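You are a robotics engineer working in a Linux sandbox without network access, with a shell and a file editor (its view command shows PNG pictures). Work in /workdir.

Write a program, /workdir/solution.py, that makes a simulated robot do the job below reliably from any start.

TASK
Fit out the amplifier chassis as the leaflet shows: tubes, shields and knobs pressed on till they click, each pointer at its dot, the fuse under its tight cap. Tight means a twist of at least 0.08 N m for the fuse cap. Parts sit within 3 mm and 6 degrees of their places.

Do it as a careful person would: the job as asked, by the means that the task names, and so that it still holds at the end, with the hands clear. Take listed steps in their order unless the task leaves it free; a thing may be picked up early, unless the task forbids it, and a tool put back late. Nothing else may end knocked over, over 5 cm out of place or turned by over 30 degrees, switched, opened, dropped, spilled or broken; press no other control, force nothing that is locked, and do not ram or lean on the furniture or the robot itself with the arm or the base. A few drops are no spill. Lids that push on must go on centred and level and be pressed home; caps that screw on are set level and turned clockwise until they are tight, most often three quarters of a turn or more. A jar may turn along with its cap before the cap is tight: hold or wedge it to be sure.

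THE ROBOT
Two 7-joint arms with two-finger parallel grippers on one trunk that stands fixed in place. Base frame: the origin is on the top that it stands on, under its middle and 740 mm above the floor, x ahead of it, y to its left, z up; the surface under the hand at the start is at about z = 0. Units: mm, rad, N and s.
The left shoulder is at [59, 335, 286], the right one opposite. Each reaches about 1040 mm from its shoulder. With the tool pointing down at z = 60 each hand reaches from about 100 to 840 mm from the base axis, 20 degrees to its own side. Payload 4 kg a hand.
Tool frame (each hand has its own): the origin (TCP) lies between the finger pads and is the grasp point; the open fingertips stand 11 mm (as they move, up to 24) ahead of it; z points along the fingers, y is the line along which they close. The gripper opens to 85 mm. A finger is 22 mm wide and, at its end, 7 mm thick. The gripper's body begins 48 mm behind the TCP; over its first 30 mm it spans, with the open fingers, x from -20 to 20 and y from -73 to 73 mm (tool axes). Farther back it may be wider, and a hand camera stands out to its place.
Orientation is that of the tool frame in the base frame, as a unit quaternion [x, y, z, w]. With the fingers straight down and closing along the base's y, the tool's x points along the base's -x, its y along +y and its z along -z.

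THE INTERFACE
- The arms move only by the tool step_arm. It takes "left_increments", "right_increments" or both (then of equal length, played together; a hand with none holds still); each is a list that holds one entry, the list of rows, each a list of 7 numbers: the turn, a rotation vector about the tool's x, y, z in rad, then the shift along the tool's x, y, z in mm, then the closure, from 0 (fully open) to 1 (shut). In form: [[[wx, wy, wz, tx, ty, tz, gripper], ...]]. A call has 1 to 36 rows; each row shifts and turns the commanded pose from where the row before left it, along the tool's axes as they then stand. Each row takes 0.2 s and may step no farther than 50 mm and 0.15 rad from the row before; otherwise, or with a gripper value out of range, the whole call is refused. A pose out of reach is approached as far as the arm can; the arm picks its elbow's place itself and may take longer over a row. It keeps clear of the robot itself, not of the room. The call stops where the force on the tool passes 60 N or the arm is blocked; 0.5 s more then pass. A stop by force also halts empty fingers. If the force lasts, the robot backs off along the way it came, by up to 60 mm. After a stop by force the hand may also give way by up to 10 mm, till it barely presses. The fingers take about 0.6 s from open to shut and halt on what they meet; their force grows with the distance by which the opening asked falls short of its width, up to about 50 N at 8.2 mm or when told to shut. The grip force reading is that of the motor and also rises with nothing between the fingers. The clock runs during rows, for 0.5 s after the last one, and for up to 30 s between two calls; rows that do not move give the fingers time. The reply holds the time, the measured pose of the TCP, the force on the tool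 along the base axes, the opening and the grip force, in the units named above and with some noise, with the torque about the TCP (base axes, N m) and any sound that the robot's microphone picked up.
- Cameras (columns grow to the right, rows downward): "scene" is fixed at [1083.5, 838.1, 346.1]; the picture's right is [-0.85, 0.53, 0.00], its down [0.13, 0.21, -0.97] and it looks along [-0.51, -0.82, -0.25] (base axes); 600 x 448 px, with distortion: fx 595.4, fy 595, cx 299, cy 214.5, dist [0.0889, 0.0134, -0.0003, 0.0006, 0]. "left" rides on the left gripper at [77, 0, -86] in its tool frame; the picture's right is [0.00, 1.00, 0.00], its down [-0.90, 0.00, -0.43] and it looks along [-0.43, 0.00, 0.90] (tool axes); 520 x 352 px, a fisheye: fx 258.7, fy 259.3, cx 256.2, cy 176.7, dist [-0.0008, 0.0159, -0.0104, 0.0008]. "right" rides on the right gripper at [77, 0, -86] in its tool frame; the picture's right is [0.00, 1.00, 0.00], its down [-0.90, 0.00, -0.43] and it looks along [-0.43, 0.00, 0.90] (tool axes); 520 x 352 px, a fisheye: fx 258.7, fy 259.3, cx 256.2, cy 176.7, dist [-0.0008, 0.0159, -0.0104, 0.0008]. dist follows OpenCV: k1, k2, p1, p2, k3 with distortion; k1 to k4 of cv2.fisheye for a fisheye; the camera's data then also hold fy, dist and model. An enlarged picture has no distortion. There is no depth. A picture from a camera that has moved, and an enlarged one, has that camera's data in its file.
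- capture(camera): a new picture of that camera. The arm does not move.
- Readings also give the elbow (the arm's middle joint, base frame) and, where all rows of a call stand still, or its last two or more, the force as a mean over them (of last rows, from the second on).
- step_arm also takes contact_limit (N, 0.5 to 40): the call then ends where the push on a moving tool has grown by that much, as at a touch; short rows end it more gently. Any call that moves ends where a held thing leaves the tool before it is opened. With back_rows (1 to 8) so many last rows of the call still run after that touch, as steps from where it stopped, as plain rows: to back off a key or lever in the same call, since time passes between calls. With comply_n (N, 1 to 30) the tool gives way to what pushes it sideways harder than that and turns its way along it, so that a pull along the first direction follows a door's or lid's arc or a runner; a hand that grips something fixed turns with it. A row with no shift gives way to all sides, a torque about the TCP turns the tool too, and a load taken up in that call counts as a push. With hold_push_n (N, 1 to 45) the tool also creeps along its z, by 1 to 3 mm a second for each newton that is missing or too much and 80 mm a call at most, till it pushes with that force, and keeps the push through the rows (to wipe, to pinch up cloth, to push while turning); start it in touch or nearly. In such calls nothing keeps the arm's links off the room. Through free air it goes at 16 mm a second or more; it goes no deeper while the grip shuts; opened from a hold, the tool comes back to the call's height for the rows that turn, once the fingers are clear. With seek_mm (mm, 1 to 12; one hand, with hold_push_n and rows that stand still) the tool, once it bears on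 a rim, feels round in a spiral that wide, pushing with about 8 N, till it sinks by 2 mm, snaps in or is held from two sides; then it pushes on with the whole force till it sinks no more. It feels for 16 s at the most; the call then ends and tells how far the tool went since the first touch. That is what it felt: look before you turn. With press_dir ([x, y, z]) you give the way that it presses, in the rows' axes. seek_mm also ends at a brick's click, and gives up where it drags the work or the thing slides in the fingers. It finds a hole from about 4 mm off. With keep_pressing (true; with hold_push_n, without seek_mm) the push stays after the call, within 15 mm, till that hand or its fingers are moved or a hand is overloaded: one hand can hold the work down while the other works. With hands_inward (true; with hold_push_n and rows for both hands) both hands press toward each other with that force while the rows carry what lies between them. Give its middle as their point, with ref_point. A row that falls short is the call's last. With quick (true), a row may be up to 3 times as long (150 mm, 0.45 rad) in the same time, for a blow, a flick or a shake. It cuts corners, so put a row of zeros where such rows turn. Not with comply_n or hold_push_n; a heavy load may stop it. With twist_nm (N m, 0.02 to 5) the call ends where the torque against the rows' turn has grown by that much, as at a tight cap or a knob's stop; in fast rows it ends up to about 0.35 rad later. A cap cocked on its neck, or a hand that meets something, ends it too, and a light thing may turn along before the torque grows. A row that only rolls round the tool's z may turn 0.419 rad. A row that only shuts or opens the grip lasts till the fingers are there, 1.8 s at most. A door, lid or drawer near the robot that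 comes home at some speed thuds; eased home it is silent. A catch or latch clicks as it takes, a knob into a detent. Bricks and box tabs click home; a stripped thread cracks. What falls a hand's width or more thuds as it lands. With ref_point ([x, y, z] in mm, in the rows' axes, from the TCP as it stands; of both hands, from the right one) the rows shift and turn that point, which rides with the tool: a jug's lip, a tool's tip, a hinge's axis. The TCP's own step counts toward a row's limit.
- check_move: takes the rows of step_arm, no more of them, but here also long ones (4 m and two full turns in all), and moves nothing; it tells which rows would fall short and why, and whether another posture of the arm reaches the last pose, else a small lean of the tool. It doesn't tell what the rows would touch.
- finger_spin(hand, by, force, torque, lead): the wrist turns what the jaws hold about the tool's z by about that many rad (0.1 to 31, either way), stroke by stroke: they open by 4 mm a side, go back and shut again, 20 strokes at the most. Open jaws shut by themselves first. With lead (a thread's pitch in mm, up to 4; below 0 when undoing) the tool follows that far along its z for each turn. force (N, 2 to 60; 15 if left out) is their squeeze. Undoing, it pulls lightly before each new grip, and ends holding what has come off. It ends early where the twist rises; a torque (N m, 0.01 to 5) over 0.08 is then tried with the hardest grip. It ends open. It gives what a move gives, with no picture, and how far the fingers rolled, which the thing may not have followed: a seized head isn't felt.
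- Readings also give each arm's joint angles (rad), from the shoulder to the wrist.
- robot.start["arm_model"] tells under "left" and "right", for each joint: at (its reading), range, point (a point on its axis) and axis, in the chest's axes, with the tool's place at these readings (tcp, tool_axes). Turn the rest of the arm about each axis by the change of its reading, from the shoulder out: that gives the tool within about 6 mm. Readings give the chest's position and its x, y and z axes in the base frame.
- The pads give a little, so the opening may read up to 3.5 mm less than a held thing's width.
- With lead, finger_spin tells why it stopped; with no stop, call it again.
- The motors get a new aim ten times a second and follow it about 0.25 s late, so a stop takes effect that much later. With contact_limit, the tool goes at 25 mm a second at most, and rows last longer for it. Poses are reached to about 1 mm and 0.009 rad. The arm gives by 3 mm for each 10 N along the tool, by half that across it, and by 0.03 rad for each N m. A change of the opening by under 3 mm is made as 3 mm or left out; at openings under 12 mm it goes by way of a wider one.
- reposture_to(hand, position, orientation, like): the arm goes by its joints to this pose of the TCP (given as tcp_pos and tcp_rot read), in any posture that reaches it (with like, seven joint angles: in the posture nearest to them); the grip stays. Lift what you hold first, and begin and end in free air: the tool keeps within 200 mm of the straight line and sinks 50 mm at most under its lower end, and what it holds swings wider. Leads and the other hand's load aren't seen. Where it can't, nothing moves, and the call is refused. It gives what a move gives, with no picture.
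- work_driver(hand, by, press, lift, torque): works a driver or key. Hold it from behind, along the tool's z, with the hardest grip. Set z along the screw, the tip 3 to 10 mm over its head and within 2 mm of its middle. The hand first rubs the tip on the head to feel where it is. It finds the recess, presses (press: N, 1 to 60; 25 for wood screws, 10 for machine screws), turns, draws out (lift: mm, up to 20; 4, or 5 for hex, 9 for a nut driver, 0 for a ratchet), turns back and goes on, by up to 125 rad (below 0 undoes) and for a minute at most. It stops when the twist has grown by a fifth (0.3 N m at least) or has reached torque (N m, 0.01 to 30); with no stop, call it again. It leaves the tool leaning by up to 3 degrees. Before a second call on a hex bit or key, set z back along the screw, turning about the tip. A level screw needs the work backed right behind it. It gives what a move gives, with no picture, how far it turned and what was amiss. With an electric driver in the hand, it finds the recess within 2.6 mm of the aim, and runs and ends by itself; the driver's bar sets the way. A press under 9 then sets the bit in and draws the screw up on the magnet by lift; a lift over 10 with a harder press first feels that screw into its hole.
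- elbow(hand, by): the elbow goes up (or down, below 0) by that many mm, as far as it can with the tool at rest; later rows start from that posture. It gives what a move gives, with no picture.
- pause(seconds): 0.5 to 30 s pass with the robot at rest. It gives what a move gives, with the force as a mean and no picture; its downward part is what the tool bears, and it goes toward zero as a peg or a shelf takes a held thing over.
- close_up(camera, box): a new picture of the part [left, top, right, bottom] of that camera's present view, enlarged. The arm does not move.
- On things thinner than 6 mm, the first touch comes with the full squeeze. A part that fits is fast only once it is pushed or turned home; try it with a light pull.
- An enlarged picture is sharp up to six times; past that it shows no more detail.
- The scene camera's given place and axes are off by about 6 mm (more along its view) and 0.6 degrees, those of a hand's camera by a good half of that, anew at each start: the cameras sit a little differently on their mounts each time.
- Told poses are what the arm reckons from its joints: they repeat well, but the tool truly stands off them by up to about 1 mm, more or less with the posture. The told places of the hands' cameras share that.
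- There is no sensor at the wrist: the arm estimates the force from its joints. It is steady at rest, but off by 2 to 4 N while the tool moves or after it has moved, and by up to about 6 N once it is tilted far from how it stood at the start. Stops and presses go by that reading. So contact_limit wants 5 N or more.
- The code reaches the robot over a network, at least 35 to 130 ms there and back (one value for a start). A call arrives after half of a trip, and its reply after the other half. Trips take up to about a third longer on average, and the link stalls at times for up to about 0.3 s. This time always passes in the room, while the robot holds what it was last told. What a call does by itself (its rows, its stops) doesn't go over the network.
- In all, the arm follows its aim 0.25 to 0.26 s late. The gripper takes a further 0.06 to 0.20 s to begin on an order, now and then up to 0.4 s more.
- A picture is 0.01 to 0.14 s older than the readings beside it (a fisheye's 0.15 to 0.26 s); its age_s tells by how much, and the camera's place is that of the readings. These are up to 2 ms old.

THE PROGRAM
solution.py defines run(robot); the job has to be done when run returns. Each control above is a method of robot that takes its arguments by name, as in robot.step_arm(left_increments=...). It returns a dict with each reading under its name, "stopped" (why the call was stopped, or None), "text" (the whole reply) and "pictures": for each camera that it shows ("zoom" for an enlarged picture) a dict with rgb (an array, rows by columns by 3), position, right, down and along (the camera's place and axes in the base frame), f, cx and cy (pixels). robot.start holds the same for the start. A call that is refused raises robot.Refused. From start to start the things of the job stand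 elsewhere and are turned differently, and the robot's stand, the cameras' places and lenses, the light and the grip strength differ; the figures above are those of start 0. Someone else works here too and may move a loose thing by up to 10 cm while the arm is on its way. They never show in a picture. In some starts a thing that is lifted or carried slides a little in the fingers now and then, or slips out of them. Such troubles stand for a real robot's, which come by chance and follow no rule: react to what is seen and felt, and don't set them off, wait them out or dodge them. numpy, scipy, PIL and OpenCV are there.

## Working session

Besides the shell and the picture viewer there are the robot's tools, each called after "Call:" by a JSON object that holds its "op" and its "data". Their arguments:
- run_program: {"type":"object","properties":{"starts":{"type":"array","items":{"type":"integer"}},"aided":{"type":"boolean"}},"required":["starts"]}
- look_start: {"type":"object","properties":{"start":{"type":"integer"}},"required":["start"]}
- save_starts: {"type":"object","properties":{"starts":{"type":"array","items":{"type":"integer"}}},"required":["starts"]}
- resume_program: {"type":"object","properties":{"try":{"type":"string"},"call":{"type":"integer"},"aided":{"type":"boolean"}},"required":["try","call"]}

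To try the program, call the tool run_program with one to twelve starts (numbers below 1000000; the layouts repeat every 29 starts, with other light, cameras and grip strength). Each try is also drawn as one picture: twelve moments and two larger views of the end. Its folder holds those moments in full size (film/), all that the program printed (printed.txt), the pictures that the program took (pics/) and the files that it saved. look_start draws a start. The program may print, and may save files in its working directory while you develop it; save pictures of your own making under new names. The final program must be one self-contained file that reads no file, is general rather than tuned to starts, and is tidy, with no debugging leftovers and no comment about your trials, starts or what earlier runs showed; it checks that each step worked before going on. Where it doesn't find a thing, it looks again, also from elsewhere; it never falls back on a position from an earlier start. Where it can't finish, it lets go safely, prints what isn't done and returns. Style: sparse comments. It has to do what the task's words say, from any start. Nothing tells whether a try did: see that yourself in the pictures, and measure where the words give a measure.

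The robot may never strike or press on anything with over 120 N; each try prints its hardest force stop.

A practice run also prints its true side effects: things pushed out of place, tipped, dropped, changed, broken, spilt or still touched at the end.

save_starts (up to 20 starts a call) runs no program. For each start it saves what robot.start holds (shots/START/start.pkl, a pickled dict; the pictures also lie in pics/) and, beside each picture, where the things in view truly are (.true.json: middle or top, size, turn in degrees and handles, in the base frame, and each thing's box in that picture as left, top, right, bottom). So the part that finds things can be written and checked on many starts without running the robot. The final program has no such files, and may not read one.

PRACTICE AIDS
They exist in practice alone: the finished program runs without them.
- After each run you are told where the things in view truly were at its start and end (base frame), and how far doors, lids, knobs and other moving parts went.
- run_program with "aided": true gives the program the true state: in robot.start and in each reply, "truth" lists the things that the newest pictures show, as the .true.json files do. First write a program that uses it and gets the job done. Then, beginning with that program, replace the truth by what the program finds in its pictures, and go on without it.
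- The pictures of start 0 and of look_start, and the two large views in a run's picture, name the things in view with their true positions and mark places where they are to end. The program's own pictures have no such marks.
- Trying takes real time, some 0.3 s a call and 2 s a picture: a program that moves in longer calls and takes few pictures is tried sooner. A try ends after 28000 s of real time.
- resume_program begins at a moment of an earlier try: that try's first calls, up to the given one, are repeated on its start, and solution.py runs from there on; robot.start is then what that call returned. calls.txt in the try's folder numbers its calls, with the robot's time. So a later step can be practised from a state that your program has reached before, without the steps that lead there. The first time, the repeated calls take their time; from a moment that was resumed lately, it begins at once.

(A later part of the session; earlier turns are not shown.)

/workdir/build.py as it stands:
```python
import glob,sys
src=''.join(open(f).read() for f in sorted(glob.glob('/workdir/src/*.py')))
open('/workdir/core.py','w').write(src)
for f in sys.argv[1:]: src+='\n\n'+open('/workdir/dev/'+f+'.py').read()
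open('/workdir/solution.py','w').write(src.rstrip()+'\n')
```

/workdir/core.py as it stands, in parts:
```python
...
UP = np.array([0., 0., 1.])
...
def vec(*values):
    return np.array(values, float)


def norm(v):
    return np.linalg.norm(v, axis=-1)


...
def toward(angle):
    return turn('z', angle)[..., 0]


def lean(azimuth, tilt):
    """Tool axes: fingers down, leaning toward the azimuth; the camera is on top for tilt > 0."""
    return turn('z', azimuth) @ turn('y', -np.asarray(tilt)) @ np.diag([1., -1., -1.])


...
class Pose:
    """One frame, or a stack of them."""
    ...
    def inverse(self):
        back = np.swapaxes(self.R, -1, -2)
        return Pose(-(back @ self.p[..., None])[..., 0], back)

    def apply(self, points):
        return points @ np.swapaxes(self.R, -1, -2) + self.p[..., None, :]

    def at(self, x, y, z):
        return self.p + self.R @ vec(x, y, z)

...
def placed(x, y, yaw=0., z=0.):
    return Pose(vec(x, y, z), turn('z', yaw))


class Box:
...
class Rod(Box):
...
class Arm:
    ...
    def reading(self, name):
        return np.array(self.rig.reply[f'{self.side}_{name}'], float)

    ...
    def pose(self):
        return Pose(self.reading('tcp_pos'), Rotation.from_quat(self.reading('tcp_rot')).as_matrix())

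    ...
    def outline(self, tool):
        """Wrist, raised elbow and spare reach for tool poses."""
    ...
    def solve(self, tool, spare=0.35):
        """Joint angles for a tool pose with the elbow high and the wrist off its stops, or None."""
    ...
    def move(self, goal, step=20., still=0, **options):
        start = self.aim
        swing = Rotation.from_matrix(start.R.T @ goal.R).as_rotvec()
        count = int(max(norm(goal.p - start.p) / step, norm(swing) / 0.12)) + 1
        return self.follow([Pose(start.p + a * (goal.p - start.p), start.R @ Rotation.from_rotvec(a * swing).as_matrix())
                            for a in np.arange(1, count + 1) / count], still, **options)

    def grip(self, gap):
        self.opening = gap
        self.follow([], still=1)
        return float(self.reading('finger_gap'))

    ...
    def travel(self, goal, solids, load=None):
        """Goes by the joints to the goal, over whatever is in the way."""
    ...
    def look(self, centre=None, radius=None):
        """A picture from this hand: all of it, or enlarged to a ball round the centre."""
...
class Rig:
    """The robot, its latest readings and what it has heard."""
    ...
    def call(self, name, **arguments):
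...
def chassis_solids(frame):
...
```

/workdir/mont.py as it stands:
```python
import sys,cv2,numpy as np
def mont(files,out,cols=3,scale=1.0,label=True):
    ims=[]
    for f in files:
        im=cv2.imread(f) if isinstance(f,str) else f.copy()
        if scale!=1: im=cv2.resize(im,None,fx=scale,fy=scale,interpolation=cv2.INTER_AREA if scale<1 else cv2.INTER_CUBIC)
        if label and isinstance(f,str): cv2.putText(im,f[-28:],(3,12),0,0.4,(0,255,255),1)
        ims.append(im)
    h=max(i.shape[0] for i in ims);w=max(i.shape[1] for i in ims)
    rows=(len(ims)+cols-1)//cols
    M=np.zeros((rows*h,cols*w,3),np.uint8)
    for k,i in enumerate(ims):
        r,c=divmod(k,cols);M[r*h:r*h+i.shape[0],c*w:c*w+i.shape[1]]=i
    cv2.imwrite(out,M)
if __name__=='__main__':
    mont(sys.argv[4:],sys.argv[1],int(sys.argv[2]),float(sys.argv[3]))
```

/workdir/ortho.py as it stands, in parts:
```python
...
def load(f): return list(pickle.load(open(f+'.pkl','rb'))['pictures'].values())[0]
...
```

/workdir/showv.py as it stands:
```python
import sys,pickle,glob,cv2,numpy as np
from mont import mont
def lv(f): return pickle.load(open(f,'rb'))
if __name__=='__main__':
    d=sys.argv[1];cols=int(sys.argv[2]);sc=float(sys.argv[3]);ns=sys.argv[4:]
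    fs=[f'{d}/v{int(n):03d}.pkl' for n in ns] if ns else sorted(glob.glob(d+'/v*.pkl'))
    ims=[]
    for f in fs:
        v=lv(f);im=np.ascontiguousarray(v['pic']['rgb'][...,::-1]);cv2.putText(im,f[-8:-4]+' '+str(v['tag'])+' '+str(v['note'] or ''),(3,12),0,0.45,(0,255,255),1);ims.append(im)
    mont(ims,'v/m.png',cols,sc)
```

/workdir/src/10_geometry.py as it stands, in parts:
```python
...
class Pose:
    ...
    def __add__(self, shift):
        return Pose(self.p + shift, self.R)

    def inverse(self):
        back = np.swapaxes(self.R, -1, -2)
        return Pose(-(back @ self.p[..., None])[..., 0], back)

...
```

View /workdir/v/m.png

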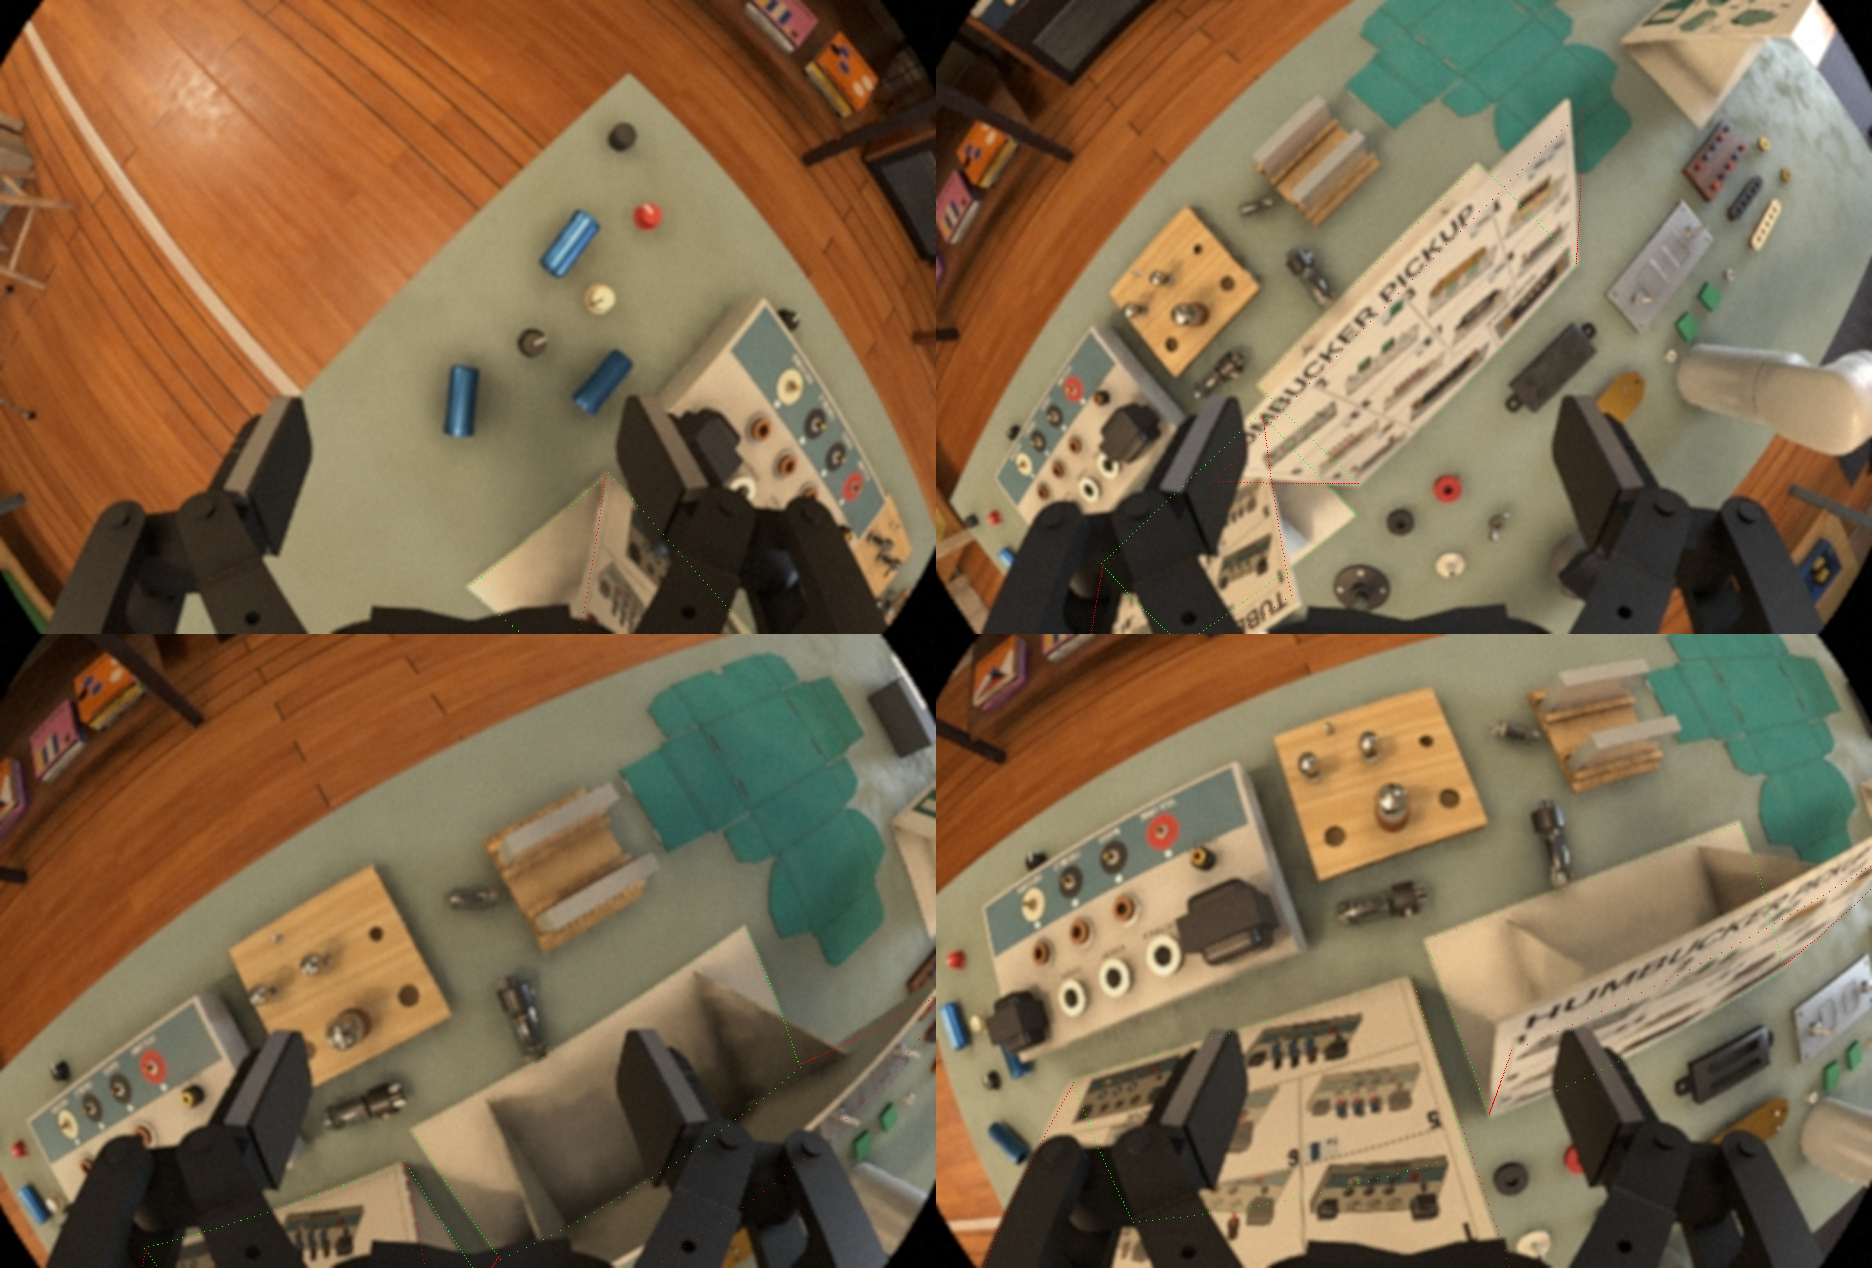

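```bash
cd /workdir
tail -5 runs/008_start0/calls.txt; sed -n 97,101p runs/008_start0/calls.txt | cut -c1-200
cat > dev/phys.py <<'E'
def T(rig,name,near=None):
    L=[t for t in rig.last_truth if name in t['name']]
    if near is not None: L=sorted(L,key=lambda t:norm(vec(*t['centre'])[:2]-near[:2]))[:1]
    return [(t['centre'],t['yaw'],t['tilt'],t['foot_top_z']) for t in L]
def settle(arm,goal,tol=0.3,n=6):
    arm.move(goal,10,still=1)
    for i in range(n):
        e=goal.p-arm.pose.p
        print('   settle',e.round(2))
        if norm(e[:2])<tol: break
        arm.move(arm.aim+0.7*e,still=1)
def run(robot):
    s=_pk.load(open('/workdir/shots/0/start.pkl','rb')) if False else None
    rig=Rig(robot);L,Rt=rig.arms
    C=placed(651.2,20,0)
    solids=chassis_solids(C)+[Box(placed(396,70),(-100,60),(-210,210),(0,270)),Box(placed(424,-480),(-100,100),(-210,210),(0,270)),Box(placed(720,-290),(-90,90),(-90,90),(0,100))]
    for a in rig.arms: a.move(a.aim+max(0,390-a.aim.p[2])*UP,40)
    L.travel(Pose(vec(330,520,420),lean(30,10)),solids)
    # preamp from the rack into the socket at y=+30
    R0=lean(0,0);Rt.grip(32)
    g=Pose(vec(737,-224,68+2),R0);Rt.travel(g+70*UP,solids);settle(Rt,g+20*UP);Rt.move(g,8,still=1);print(Rt.grip(0));held=Rt.pose.p-vec(737,-224,13);held[:2]=Rt.pose.p[:2]*[1,0]-[737,0]
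    Rt.move(g+90*UP);tgt=Pose(C.at(0,30,0)+held+UP*(65.3+3),lean(0,0))
    Rt.travel(tgt+60*UP,solids);settle(Rt,tgt+vec(2.5,0,0))
    r=rig.call('step_arm',right_increments=[[[0,0,0,0,0,0,1]]*3],hold_push_n=25,seek_mm=5,press_dir=(Rt.aim.R.T@-UP).tolist());print(r['text'][:900]);print(T(rig,'preamp',C.p))
    Rt.aim=Rt.pose
    rig.call('reposture_to',hand='right',position=Rt.pose.p.tolist(),orientation=Rotation.from_matrix(Rt.pose.R).as_quat().tolist(),like=Rt.reading('joint angles').tolist())
    Rt.grip(32);Rt.move(Rt.aim+70*UP);Rt.travel(Pose(vec(330,-520,420),lean(-30,10)),solids)
    print(T(rig,'preamp',C.p))
    # shield lying at (480,364), top toward 76
    up=toward(76);S=vec(480,364,15);t=50
    L.grip(42);R=lean(256,t);g=Pose(S+12*up-R[:,2]*17,R)
    L.travel(g+80*UP,solids);settle(L,g+15*UP);L.move(g,8,still=1);print(L.grip(0))
    part=Pose(S-31.5*up,np.c_[np.cross(np.cross(UP,up),up),np.cross(UP,up),up]);inh=L.pose.inverse()@part;inh.p[1]=0;print(inh.p)
    L.move(g+120*UP)
    best=None
    for yaw in range(0,360,10):
        tool=(C@placed(0,30,yaw,58))@inh.inverse()
        if L.solve(tool) is not None and L.solve(tool+80*UP) is not None:
            room=L.room(tool,40,solids);print(yaw,round(float(room),1),round(float(L.outline(tool)[2])))
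            k=min(room,15)+L.outline(tool)[2]/20
            if best is None or k>best[0]: best=(k,tool)
    tool=best[1];L.travel(tool+90*UP,solids);settle(L,tool+59*UP);L.look(C.at(0,30,110),60);print(T(rig,'shield',C.p))
    for h in (50,40,30,20,10,5,2,0,-3,-6,-9,-12,-15,-18):
        ok=L.move(tool+h*UP,3,still=1);print(h,(L.pose.p-tool.p).round(1),L.reading('contact_force'),T(rig,'shield',C.p),rig.sounds);
        if len(rig.sounds)>1 or not ok: break
    L.look(C.at(0,30,90),60)
    L.move(L.pose,3);L.grip(40);L.move(L.aim+80*UP);print(T(rig,'shield',C.p))
E
python3 build.py hooks phys
```

```text
95 142.9 s step_arm
96 143.9 s step_arm
97 144.6 s step_arm
98 144.7 s close_up
99 147.2 s step_arm
97 144.6 s step_arm
98 144.7 s close_up
99 147.2 s step_arm
```

Call:
{"op": "run_program", "data": {"starts": [0], "aided": true}}

```text
start 0: the program crashed; ended at 26 s after 9 calls; force stops 0; side effects: amp small2 is still touched; picture: runs/015_start0/film.png
truly, at the start (base frame, mm): amplifier chassis middle [650.0, 20.0, 58.0], turned 90.0 degrees; cartridge fuse middle [780.0, -250.0, 22.0], turned 94.0 degrees; rectifier tube middle [676.0, -287.0, 48.0], turned 94.0 degrees; power tube middle [598.0, -337.0, 16.0], turned 10.0 degrees; power tube middle [528.0, -212.0, 16.0], turned -38.0 degrees; preamp tube middle [634.0, -436.0, 11.0], turned -4.0 degrees; preamp tube middle [740.0, -282.0, 41.0], turned 94.0 degrees; preamp tube middle [737.0, -224.0, 41.0], turned 94.0 degrees; tube shield middle [598.0, 308.0, 15.0], turned 10.0 degrees; tube shield middle [480.0, 364.0, 15.0], turned 76.0 degrees; tube shield middle [619.0, 379.0, 15.0], turned 113.0 degrees; fuse cap middle [749.0, 384.0, 12.0], turned 29.0 degrees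; red pointer knob middle [671.0, 302.0, 9.0], turned 108.0 degrees; black pointer knob middle [725.0, 329.0, 9.0], turned 171.0 degrees; black pointer knob middle [517.0, 433.0, 9.0], turned 12.0 degrees; cream pointer knob middle [658.0, 241.0, 9.0], turned -25.0 degrees
truly, at the end (base frame, mm): amplifier chassis middle [650.0, 20.0, 58.0], turned 90.0 degrees; cartridge fuse middle [780.0, -250.0, 22.0], turned 94.0 degrees; rectifier tube middle [676.0, -287.0, 48.0], turned 94.0 degrees; power tube middle [598.0, -337.0, 16.0], turned 10.0 degrees; power tube middle [528.0, -212.0, 16.0], turned -38.0 degrees; preamp tube middle [634.0, -436.0, 11.0], turned -4.0 degrees; preamp tube middle [740.0, -282.0, 41.0], turned 94.0 degrees; preamp tube middle [736.0, -224.0, 130.0], turned 94.0 degrees; tube shield middle [598.0, 308.0, 15.0], turned 10.0 degrees; tube shield middle [480.0, 364.0, 15.0], turned 76.0 degrees; tube shield middle [619.0, 379.0, 15.0], turned 113.0 degrees; fuse cap middle [749.0, 384.0, 12.0], turned 29.0 degrees; red pointer knob middle [671.0, 302.0, 9.0], turned 108.0 degrees; black pointer knob middle [725.0, 329.0, 9.0], turned 171.0 degrees; black pointer knob middle [517.0, 433.0, 9.0], turned 12.0 degrees; cream pointer knob middle [658.0, 241.0, 9.0], turned -25.0 degrees
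   settle [ 0.1 -0.2  0.3]
21.6
Traceback (most recent call last):
  File "solution.py", line 651, in run
    Rt.travel(tgt+60*UP,solids);settle(Rt,tgt+vec(2.5,0,0))
    ~~~~~~~~~^^^^^^^^^^^^^^^^^^
  File "solution.py", line 301, in travel
    raise Trouble('a pose is out of reach')
<run_path>.Trouble: a pose is out of reach
```

```bash
cd /workdir && sed -i 's/C.at(0,30,/C.at(0,-30,/g; s/placed(0,30,yaw/placed(0,-30,yaw/' dev/phys.py && python3 - <<'E'
s=open('/workdir/dev/phys.py').read()
s+='''
    L.travel(Pose(vec(330,520,420),lean(30,10)),solids)
    solids.append(Rod(C@placed(0,-30),15,(54,125)))
    # fuse
    Rt.grip(16);R0=lean(0,10);g=Pose(vec(780,-250,31)-R0[:,2]*18,R0);Rt.travel(g+70*UP,solids);settle(Rt,g+15*UP);Rt.move(g,8,still=1);print(Rt.grip(0));held=Rt.pose.p-vec(780,-250,6);held[1]=0
    Rt.move(g+90*UP);tgt=Pose(C.at(10,-125,0)+held+UP*(74.7+3),R0)
    Rt.travel(tgt+60*UP,solids);settle(Rt,tgt);Rt.move(Rt.aim-12*UP,3,still=1);print(Rt.pose.p-tgt.p,T(rig,'cartridge'));Rt.grip(16);Rt.move(Rt.aim+60*UP,still=1);print(T(rig,'cartridge'))
    Rt.travel(Pose(vec(330,-520,420),lean(-30,10)),solids)
    # cap: left arm brings it to the holder
    L.grip(38);R0=lean(0,0);g=Pose(vec(749,384,31),R0);L.travel(g+70*UP,solids);settle(L,g+20*UP);L.move(g,8,still=1);print(L.grip(0));held=L.pose.p-vec(749,384,0);held[1]=0
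    L.move(g+90*UP);L.travel(Pose(vec(200,330,200),R0),solids) if False else None
    m=Pose(vec(560,190,31.5),R0);L.travel(m+120*UP,solids[:-3]) if False else None
    rig.saved=held
'''
open('/workdir/dev/phys.py','w').write(s)
E
python3 build.py hooks phys
```

```text
(no output)
```

Call:
{"op": "run_program", "data": {"starts": [0], "aided": true}}

```text
start 0: the program crashed; ended at 80 s after 37 calls; force stops 0; side effects: none; picture: runs/016_start0/film.png
truly, at the start (base frame, mm): amplifier chassis middle [650.0, 20.0, 58.0], turned 90.0 degrees; cartridge fuse middle [780.0, -250.0, 22.0], turned 94.0 degrees; rectifier tube middle [676.0, -287.0, 48.0], turned 94.0 degrees; power tube middle [598.0, -337.0, 16.0], turned 10.0 degrees; power tube middle [528.0, -212.0, 16.0], turned -38.0 degrees; preamp tube middle [634.0, -436.0, 11.0], turned -4.0 degrees; preamp tube middle [740.0, -282.0, 41.0], turned 94.0 degrees; preamp tube middle [737.0, -224.0, 41.0], turned 94.0 degrees; tube shield middle [598.0, 308.0, 15.0], turned 10.0 degrees; tube shield middle [480.0, 364.0, 15.0], turned 76.0 degrees; tube shield middle [619.0, 379.0, 15.0], turned 113.0 degrees; fuse cap middle [749.0, 384.0, 12.0], turned 29.0 degrees; red pointer knob middle [671.0, 302.0, 9.0], turned 108.0 degrees; black pointer knob middle [725.0, 329.0, 9.0], turned 171.0 degrees; black pointer knob middle [517.0, 433.0, 9.0], turned 12.0 degrees; cream pointer knob middle [658.0, 241.0, 9.0], turned -25.0 degrees
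truly, at the end (base frame, mm): amplifier chassis middle [650.0, 20.0, 58.0], turned 90.0 degrees; cartridge fuse middle [780.0, -250.0, 22.0], turned 94.0 degrees; rectifier tube middle [676.0, -287.0, 48.0], turned 94.0 degrees; power tube middle [598.0, -337.0, 16.0], turned 10.0 degrees; power tube middle [528.0, -212.0, 16.0], turned -38.0 degrees; preamp tube middle [634.0, -436.0, 11.0], turned -4.0 degrees; preamp tube middle [740.0, -282.0, 41.0], turned 94.0 degrees; preamp tube middle [652.0, -10.0, 86.0], turned 94.0 degrees; tube shield middle [598.0, 308.0, 15.0], turned 10.0 degrees; tube shield middle [708.0, 80.0, 70.0], turned 69.0 degrees; tube shield middle [619.0, 379.0, 15.0], turned 113.0 degrees; fuse cap middle [749.0, 384.0, 12.0], turned 29.0 degrees; red pointer knob middle [671.0, 302.0, 9.0], turned 108.0 degrees; black pointer knob middle [725.0, 329.0, 9.0], turned 171.0 degrees; black pointer knob middle [517.0, 433.0, 9.0], turned 12.0 degrees; cream pointer knob middle [658.0, 241.0, 9.0], turned -25.0 degrees
2 0.3 0.3]
   settle [0.2 0.3 0.6]
  call 23 ['the right tool went since the first touch: [-0.8, -0.4, -5.7]', 'heard: snap', 'stopped in row 3 (right hand): it sank and bears again, or is held from two sides; the commanded pose is now the measured one']
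time: 43.4
left_tcp_pos: [329.8, 519.5, 419.5]
left_tcp_rot: [0.963, 0.256, 0.084, -0.024]
left_contact_force: [-0.6, -0.7, -1.1]
left_mean force: [-0.57, -0.69, -1.06]
left_moment: [0.36, -0.38, 0.13]
left_finger_gap: 85.2
left_grasp_force: 0.1
left_joint angles: [-0.618, -0.089, 0.012, 1.599, -0.016, 1.459, 0.11]
left_elbow: [26.0, 312.8, 704.9]
right_tcp_pos: [652.7, -10.2, 115.5]
right_tcp_rot: [1.0, -0.003, -0.002, -0.001]
right_contact_force: [0.8, -1.5, 0.6]
right_mean force: [-1.93, -1.86, 9.2]
right_moment: [0.18, 0.07, 0.02]
right_finger_gap: 21.6
right_grasp_force: 49.8
right_joint angles: [0.503, 1.058, 0.037, 0.728, -0.037, 1.358, -0.482]
right_elbow: [384.0, -158.0, 491.9]
right joints allow a turn about the tool's z of: [2.793, -3.84]
the right tool went since the first touch: [-0.8, -0.4, -5.7]
chest position: [-0.1, 0.1, 285.7]
chest axes: [[1.0, 0.0, 0.0], [0.0, 1.0, 0.
[([652.0, -10.0, 86.0], 94.0, 0, [58.0, 113.0])]
[([652.0, -10.0, 86.0], 94.0, 0, [58.0, 113.0])]
   settle [0.25 0.08 0.43]
30.0
[28.15534461  0.         50.17319324]
0 -4.6 194
10 -2.9 184
20 2.8 152
30 8.8 118
40 8.1 82
50 2.1 46
250 25.0 42
260 25.0 79
270 12.0 115
280 2.1 149
290 -1.9 181
300 -0.7 197
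310 11.1 176
320 21.0 162
330 9.5 157
340 3.4 161
350 -2.6 174
  call 37 ['stopped (left hand): the held thing left the tool; the commanded pose is now the measured one']
Traceback (most recent call last):
  File "solution.py", line 670, in run
    tool=best[1];L.travel(tool+90*UP,solids);settle(L,tool+59*UP);L.look(C.at(0,-30,110),60);print(T(rig,'shield',C.p))
                 ~~~~~~~~^^^^^^^^^^^^^^^^^^^
  File "solution.py", line 308, in travel
    self.swing(*leg, goal if leg[1] is end else None)
    ~~~~~~~~~~^^^^^^^^^^^^^^^^^^^^^^^^^^^^^^^^^^^^^^^
  File "solution.py", line 317, in swing
    self.swing((a + b) / 2, b, goal)
    ~~~~~~~~~~^^^^^^^^^^^^^^^^^^^^^^
  File "solution.py", line 324, in swing
    raise Trouble('the arm was held up on its way')
<run_path>.Trouble: the arm was held up on its way
```

```bash
cd /workdir && tail -14 runs/016_start0/moves.txt | cut -c1-230; ls runs/016_start0/film
```

```text
24 repo r 44.1 [652.7, -10.2, 115.5] e [0.0, 0.0, 0.0] F [0.9, -1.4, 0.1] Mz -0.03 gap 21.6 q [0.5, 1.1, 0.0, 0.7, -0.0, 1.4, -0.5] ('dq', 0.0) 
25 step r 45.1 [652.6, -10.1, 115.4] e [-0.1, 0.1, -0.1] F [0.8, -1.3, -0.2] Mz -0.05 gap 31.9 q [0.5, 1.1, 0.0, 0.7, -0.0, 1.4, -0.5]  
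26 step r 46.4 [652.0, -10.4, 185.2] e [-0.7, -0.2, -0.3] F [1.0, 0.1, -1.6] Mz 0.04 gap 31.9 q [0.5, 1.0, 0.0, 0.6, -0.0, 1.5, -0.5]  
27 repo r 48.7 [589.3, -363.8, 358.3] e [-0.5, -0.3, 0.3] F [2.5, -1.0, -0.7] Mz -0.06 gap 31.9 q [-0.1, 0.5, 0.0, 1.1, -0.0, 1.5, -0.2] ('dq', 0.02) 
28 repo r 50.9 [329.3, -520.3, 419.4] e [-0.7, -0.3, -0.6] F [2.4, 0.2, -0.8] Mz 0.0 gap 31.9 q [-0.6, -0.1, 0.0, 1.6, -0.0, 1.5, 0.1] ('dq', 0.02) 
29 step l 52.0 [329.8, 519.5, 419.5] e [-0.2, -0.5, -0.5] F [-0.6, -0.7, -1.1] Mz -0.12 gap 42.0 q [-0.6, -0.1, 0.0, 1.6, -0.0, 1.5, 0.1]  
30 repo l 60.0 [486.1, 388.7, 105.5] e [0.0, 0.4, -0.4] F [3.6, -0.9, -2.8] Mz 0.11 gap 42.0 q [-0.5, 1.0, 0.0, 1.4, -0.6, 1.5, 2.6] ('dq', 0.0) 
31 step l 62.2 [485.8, 388.2, 40.5] e [-0.3, -0.1, -0.4] F [3.2, -2.5, -3.7] Mz 0.25 gap 42.0 q [-0.5, 1.1, 0.0, 1.4, -0.6, 1.4, 2.7]  
32 step l 63.3 [486.0, 388.2, 25.8] e [-0.1, -0.1, -0.1] F [2.9, -2.3, -4.0] Mz 0.16 gap 42.0 q [-0.5, 1.1, 0.0, 1.4, -0.6, 1.4, 2.7]  
33 step l 64.5 [486.0, 388.3, 25.7] e [-0.1, 0.0, -0.2] F [3.1, -2.2, -4.1] Mz 0.15 gap 30.0 q [-0.5, 1.1, 0.0, 1.4, -0.6, 1.4, 2.7]  
34 step l 66.4 [485.7, 388.2, 146.9] e [-0.4, -0.1, 1.0] F [3.7, -1.4, -3.5] Mz 0.24 gap 30.0 q [-0.5, 0.9, 0.0, 1.4, -0.6, 1.6, 2.6]  
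35 repo l 67.7 [485.7, 387.9, 220.2] e [0.0, -0.3, 0.2] F [4.4, -2.5, -5.1] Mz 0.19 gap 30.0 q [-0.6, 0.8, -0.0, 1.4, -0.6, 1.7, 2.5] ('dq', 0.02) 
36 repo l 75.5 [605.0, 212.6, 165.9] e [-0.4, -0.2, -0.4] F [-0.2, -0.1, -2.1] Mz 0.06 gap 30.0 q [-0.0, 0.7, 0.0, 1.5, -0.6, 1.0, 0.1] ('dq', 0.01) 
37 repo l 80.4 [642.4, 88.7, 184.9] e [-0.8, 91.7, -35.1] F [-0.2, -0.1, -2.6] Mz 0.12 gap 0.0 q [0.2, 0.7, 0.0, 1.5, -0.6, 0.8, -1.4] ('dq', 0.95) ['stopped (left hand): the held thing left the tool; the commanded pose is now the
00_0s.png
01_10s.png
02_19s.png
03_25s.png
04_32s.png
05_37s.png
06_43s.png
07_49s.png
08_60s.png
09_66s.png
10_75s.png
11_80s.png
```

View /workdir/runs/016_start0/film.png

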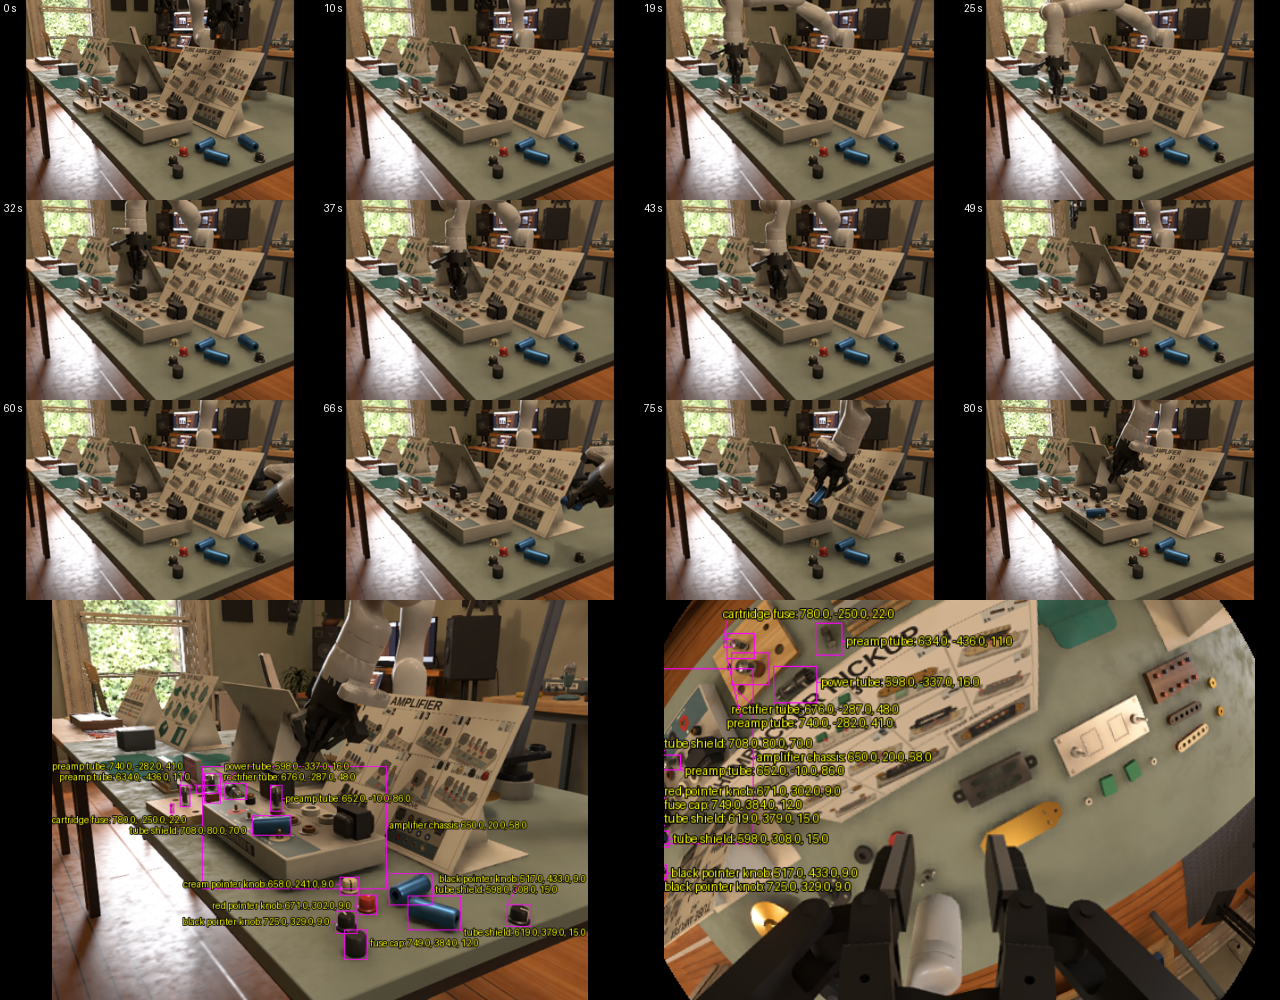

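```bash
cd /workdir && python3 - <<'E'
s=open('/workdir/dev/phys.py').read()
s=s.replace("tool=best[1];L.travel(tool+90*UP,solids)","load=(inh.apply(np.outer([8,25,40,55],UP)),np.full(4,17.));tool=best[1];L.travel(tool+90*UP,solids,load)")
s=s[:s.index("    L.move(g+90*UP);L.travel(Pose(vec(200")]
s+='''    L.move(g+150*UP);m=Pose(vec(640,290,31.2),R0);m=Pose(vec(790,300,31.2),R0)
    tgt=Pose(C.at(10,-125,0)+UP*(76+3),lean(-36,22));print(held)
    L.move(g,8);L.grip(38);L.move(g+60*UP)
    R1=lean(0,22);g=Pose(vec(749,384,16)-R1[:,2]*17,R1);L.travel(g+60*UP,solids);settle(L,g+20*UP);L.move(g,8,still=1);print(L.grip(0))
    inh=L.pose.inverse()@placed(749,384);inh.p[1]=0;L.move(g+120*UP)
    tool=C@placed(10,-125,-36,79)@inh.inverse();L.travel(tool+60*UP,solids,(inh.apply(np.outer([12],UP)),np.full(1,18.)));settle(L,tool)
    for h in range(6):
        L.move(L.aim-2*UP,2,still=1);print((L.pose.p-tool.p).round(1),L.reading('contact_force'),T(rig,'fuse cap'))
    L.move(L.pose,3);L.grip(36);L.move(L.aim+60*UP,still=1);print(T(rig,'fuse cap'))
    L.travel(Pose(vec(330,520,420),lean(30,10)),solids)
    Rt.grip(36);g=Pose(C.at(10,-125,72+32),lean(20,0));Rt.travel(g+60*UP,solids);settle(Rt,g+25*UP);Rt.move(g,8,still=1)
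    for k in range(4):
        r=rig.call('finger_spin',hand='right',by=6.28,force=20,torque=0.15,lead=1.0);print(r['text'][-500:],T(rig,'fuse cap'))
'''
open('/workdir/dev/phys.py','w').write(s)
E
python3 build.py hooks phys
```

```text
(no output)
```

Call:
{"op": "run_program", "data": {"starts": [0], "aided": true}}

```text
start 0: the program crashed; ended at 140 s after 60 calls; force stops 0; side effects: amp fuse is still touched; picture: runs/017_start0/film.png
truly, at the start (base frame, mm): amplifier chassis middle [650.0, 20.0, 58.0], turned 90.0 degrees; cartridge fuse middle [780.0, -250.0, 22.0], turned 94.0 degrees; rectifier tube middle [676.0, -287.0, 48.0], turned 94.0 degrees; power tube middle [598.0, -337.0, 16.0], turned 10.0 degrees; power tube middle [528.0, -212.0, 16.0], turned -38.0 degrees; preamp tube middle [634.0, -436.0, 11.0], turned -4.0 degrees; preamp tube middle [740.0, -282.0, 41.0], turned 94.0 degrees; preamp tube middle [737.0, -224.0, 41.0], turned 94.0 degrees; tube shield middle [598.0, 308.0, 15.0], turned 10.0 degrees; tube shield middle [480.0, 364.0, 15.0], turned 76.0 degrees; tube shield middle [619.0, 379.0, 15.0], turned 113.0 degrees; fuse cap middle [749.0, 384.0, 12.0], turned 29.0 degrees; red pointer knob middle [671.0, 302.0, 9.0], turned 108.0 degrees; black pointer knob middle [725.0, 329.0, 9.0], turned 171.0 degrees; black pointer knob middle [517.0, 433.0, 9.0], turned 12.0 degrees; cream pointer knob middle [658.0, 241.0, 9.0], turned -25.0 degrees
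truly, at the end (base frame, mm): amplifier chassis middle [650.0, 20.0, 58.0], turned 90.0 degrees; cartridge fuse middle [661.0, -105.0, 94.0], turned 94.0 degrees; rectifier tube middle [676.0, -287.0, 48.0], turned 94.0 degrees; power tube middle [598.0, -337.0, 16.0], turned 10.0 degrees; power tube middle [528.0, -212.0, 16.0], turned -38.0 degrees; preamp tube middle [634.0, -436.0, 11.0], turned -4.0 degrees; preamp tube middle [740.0, -282.0, 41.0], turned 94.0 degrees; preamp tube middle [652.0, -10.0, 87.0], turned 97.0 degrees; tube shield middle [598.0, 308.0, 15.0], turned 10.0 degrees; tube shield middle [652.0, -10.0, 89.0], turned 141.0 degrees; tube shield middle [619.0, 379.0, 15.0], turned 113.0 degrees; fuse cap middle [749.0, 384.0, 12.0], turned 29.0 degrees; red pointer knob middle [671.0, 302.0, 9.0], turned 108.0 degrees; black pointer knob middle [725.0, 329.0, 9.0], turned 171.0 degrees; black pointer knob middle [517.0, 433.0, 9.0], turned 12.0 degrees; cream pointer knob middle [658.0, 241.0, 9.0], turned -25.0 degrees
 0.08 0.33]
30.0
[27.8193109   0.         49.83150354]
0 -5.8 194
10 -3.9 183
20 2.0 152
30 7.9 117
40 7.3 81
50 1.3 44
250 25.0 43
260 25.0 80
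270 11.0 116
280 1.2 151
290 -2.8 183
300 -1.6 195
310 10.9 174
320 19.4 161
330 7.9 156
340 2.0 160
350 -3.9 174
   settle [-0.31 -0.44 -0.08]
   settle [ 0.29  0.36 -0.18]
   settle [ 0.29  0.36 -0.08]
   settle [-0.41 -0.44 -0.08]
   settle [0.29 0.26 0.32]
   settle [0.29 0.16 0.22]
[([652.0, -10.0, 149.0], 140.0, 0, [118.0, 181.0])]
50 [-0.1  0.3 49.9] [ 0.8  1.6 -1.9] [([651.0, -10.0, 140.0], 140.0, 0, [109.0, 172.0])] []
40 [-0.6 -0.2 39.7] [ 0.4  1.1 -2.4] [([651.0, -11.0, 130.0], 140.0, 0, [98.0, 161.0])] []
30 [ 0.1 -0.1 30.7] [ 0.2  0.  -2.2] [([651.0, -10.0, 121.0], 140.0, 0, [89.0, 153.0])] []
20 [ 0.2  0.1 20.2] [-0.1  0.7 -2.3] [([651.0, -10.0, 110.0], 140.0, 0, [79.0, 142.0])] []
10 [-0.5  0.3 10.6] [ 0.1  0.  -2.7] [([651.0, -10.0, 101.0], 140.0, 0, [70.0, 133.0])] []
5 [-0.2 -0.1  6. ] [ 0.8 -0.2 -1.7] [([651.0, -10.0, 97.0], 140.0, 0, [65.0, 128.0])] []
2 [-0.3 -0.1  6. ] [-1.5  1.2  3.5] [([651.0, -10.0, 97.0], 140.0, 0, [65.0, 128.0])] []
0 [-0.3 -0.1  5.9] [-1.9  1.5  4.9] [([651.0, -10.0, 97.0], 140.0, 0, [65.0, 128.0])] []
-3 [-0.4 -0.1  5.9] [-3.6  2.4  9. ] [([651.0, -11.0, 96.0], 140.0, 0, [65.0, 128.0])] []
-6 [-0.3 -0.2  5.9] [-4.6  2.8 12.8] [([651.0, -11.0, 97.0], 140.0, 0, [65.0, 128.0])] []
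-9 [-0.1 -0.8  5.7] [-5.2  2.9 16.1] [([651.0, -11.0, 96.0], 140.0, 0, [65.0, 128.0])] []
-12 [ 0.2 -1.2  5.6] [-5.9  2.7 19.3] [([652.0, -12.0, 96.0], 140.0, 1, [64.0, 128.0])] []
-15 [ 1.2 -2.6  5. ] [-5.1  1.2 21.1] [([653.0, -13.0, 96.0], 141.0, 4, [64.0, 129.0])] []
-18 [ 1.4 -3.   4.6] [-4.6  1.  23.6] [([653.0, -13.0, 96.0], 141.0, 4, [64.0, 129.0])] []
  call 49 ['heard: snap']
[([652.0, -10.0, 89.0], 141.0, 0, [57.0, 120.0])]
   settle [ 0.07  0.1  -0.17]
6.5
   settle [ 0.2  0.2 -0.3]
Traceback (most recent call last):
  File "solution.py", line 682, in run
    Rt.travel(tgt+60*UP,solids);settle(Rt,tgt);Rt.move(Rt.aim-12*UP,3,still=1);print(Rt.pose.p-tgt.p,T(rig,'cartridge'));Rt.grip(16);Rt.move(Rt.aim+60*UP,still=1);print(T(rig,'cartridge'))
                                                       ~~~~~~^~~~~~
TypeError: unsupported operand type(s) for -: 'Pose' and 'float'
```

```bash
cd /workdir && sed -n '/^4[4-9] /p;/^5[0-2] /p' runs/017_start0/moves.txt | cut -c1-230; python3 showv.py runs/017_start0 2 1.3
```

```text
44 step l 109.9 [642.8, -3.7, 119.7] e [-0.1, -0.8, 14.7] F [-5.2, 2.9, 16.1] Mz -0.01 gap 30.0 q [0.2, 0.8, -0.3, 1.7, -0.8, -0.0, -2.0]  
45 step l 111.0 [643.1, -4.1, 119.6] e [0.2, -1.2, 17.6] F [-5.9, 2.7, 19.3] Mz -0.01 gap 30.0 q [0.2, 0.8, -0.3, 1.7, -0.8, -0.0, -2.0]  
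46 step l 112.2 [644.1, -5.5, 119.0] e [1.2, -2.6, 20.0] F [-5.1, 1.2, 21.1] Mz 0.2 gap 30.0 q [0.2, 0.8, -0.4, 1.7, -0.8, -0.1, -2.0]  
47 step l 113.3 [644.3, -5.9, 118.6] e [1.4, -3.0, 22.6] F [-4.6, 1.0, 23.6] Mz 0.25 gap 30.0 q [0.2, 0.8, -0.4, 1.7, -0.8, -0.1, -2.0]  
49 step l 115.6 [643.9, -3.2, 108.2] e [-0.4, 2.7, -10.4] F [6.1, 0.4, -15.9] Mz 0.12 gap 30.0 q [0.2, 0.8, -0.4, 1.7, -0.8, -0.1, -2.0]  ['heard: snap']
50 step l 117.2 [643.9, -3.1, 108.1] e [-0.4, 2.8, -10.5] F [0.0, 1.4, -2.1] Mz 0.04 gap 40.8 q [0.2, 0.8, -0.4, 1.7, -0.8, -0.1, -2.0]  
51 step l 118.7 [644.1, -5.3, 199.7] e [-0.2, 0.6, 1.1] F [1.9, 1.9, -2.6] Mz 0.01 gap 40.8 q [0.4, 0.6, 0.0, 1.7, -0.8, 0.2, -2.1]  
52 repo l 125.9 [330.0, 520.0, 420.5] e [0.0, 0.0, 0.5] F [-0.5, 0.6, -0.8] Mz -0.01 gap 40.8 q [-0.6, -0.1, 0.1, 1.6, -0.0, 1.5, 0.1] ('dq', 0.06) 
```

View /workdir/v/m.png

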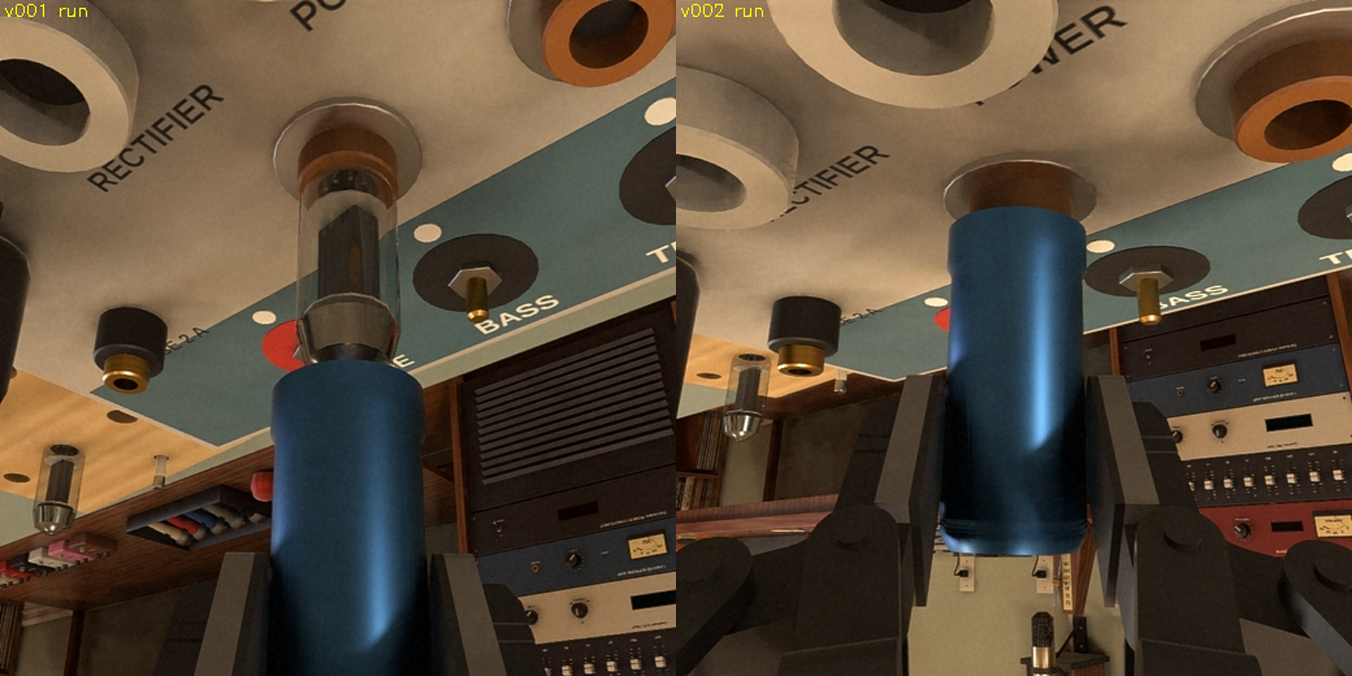

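```bash
cd /workdir
python3 - <<'E'
s=open('/workdir/src/10_geometry.py').read()
s=s.replace("""        return Pose(self.p + shift, self.R)
""","""        return Pose(self.p + shift, self.R)

    def __sub__(self, shift):
        return Pose(self.p - shift, self.R)
""")
open('/workdir/src/10_geometry.py','w').write(s)
s=open('/workdir/dev/phys.py').read()
a=s.index("    # preamp from the rack");b=s.index("    # fuse")
s=s[:a]+s[b:]
s=s.replace("        print('   settle',e.round(2))\n","")
open('/workdir/dev/phys.py','w').write(s)
E
python3 build.py hooks phys
```

```text
(no output)
```

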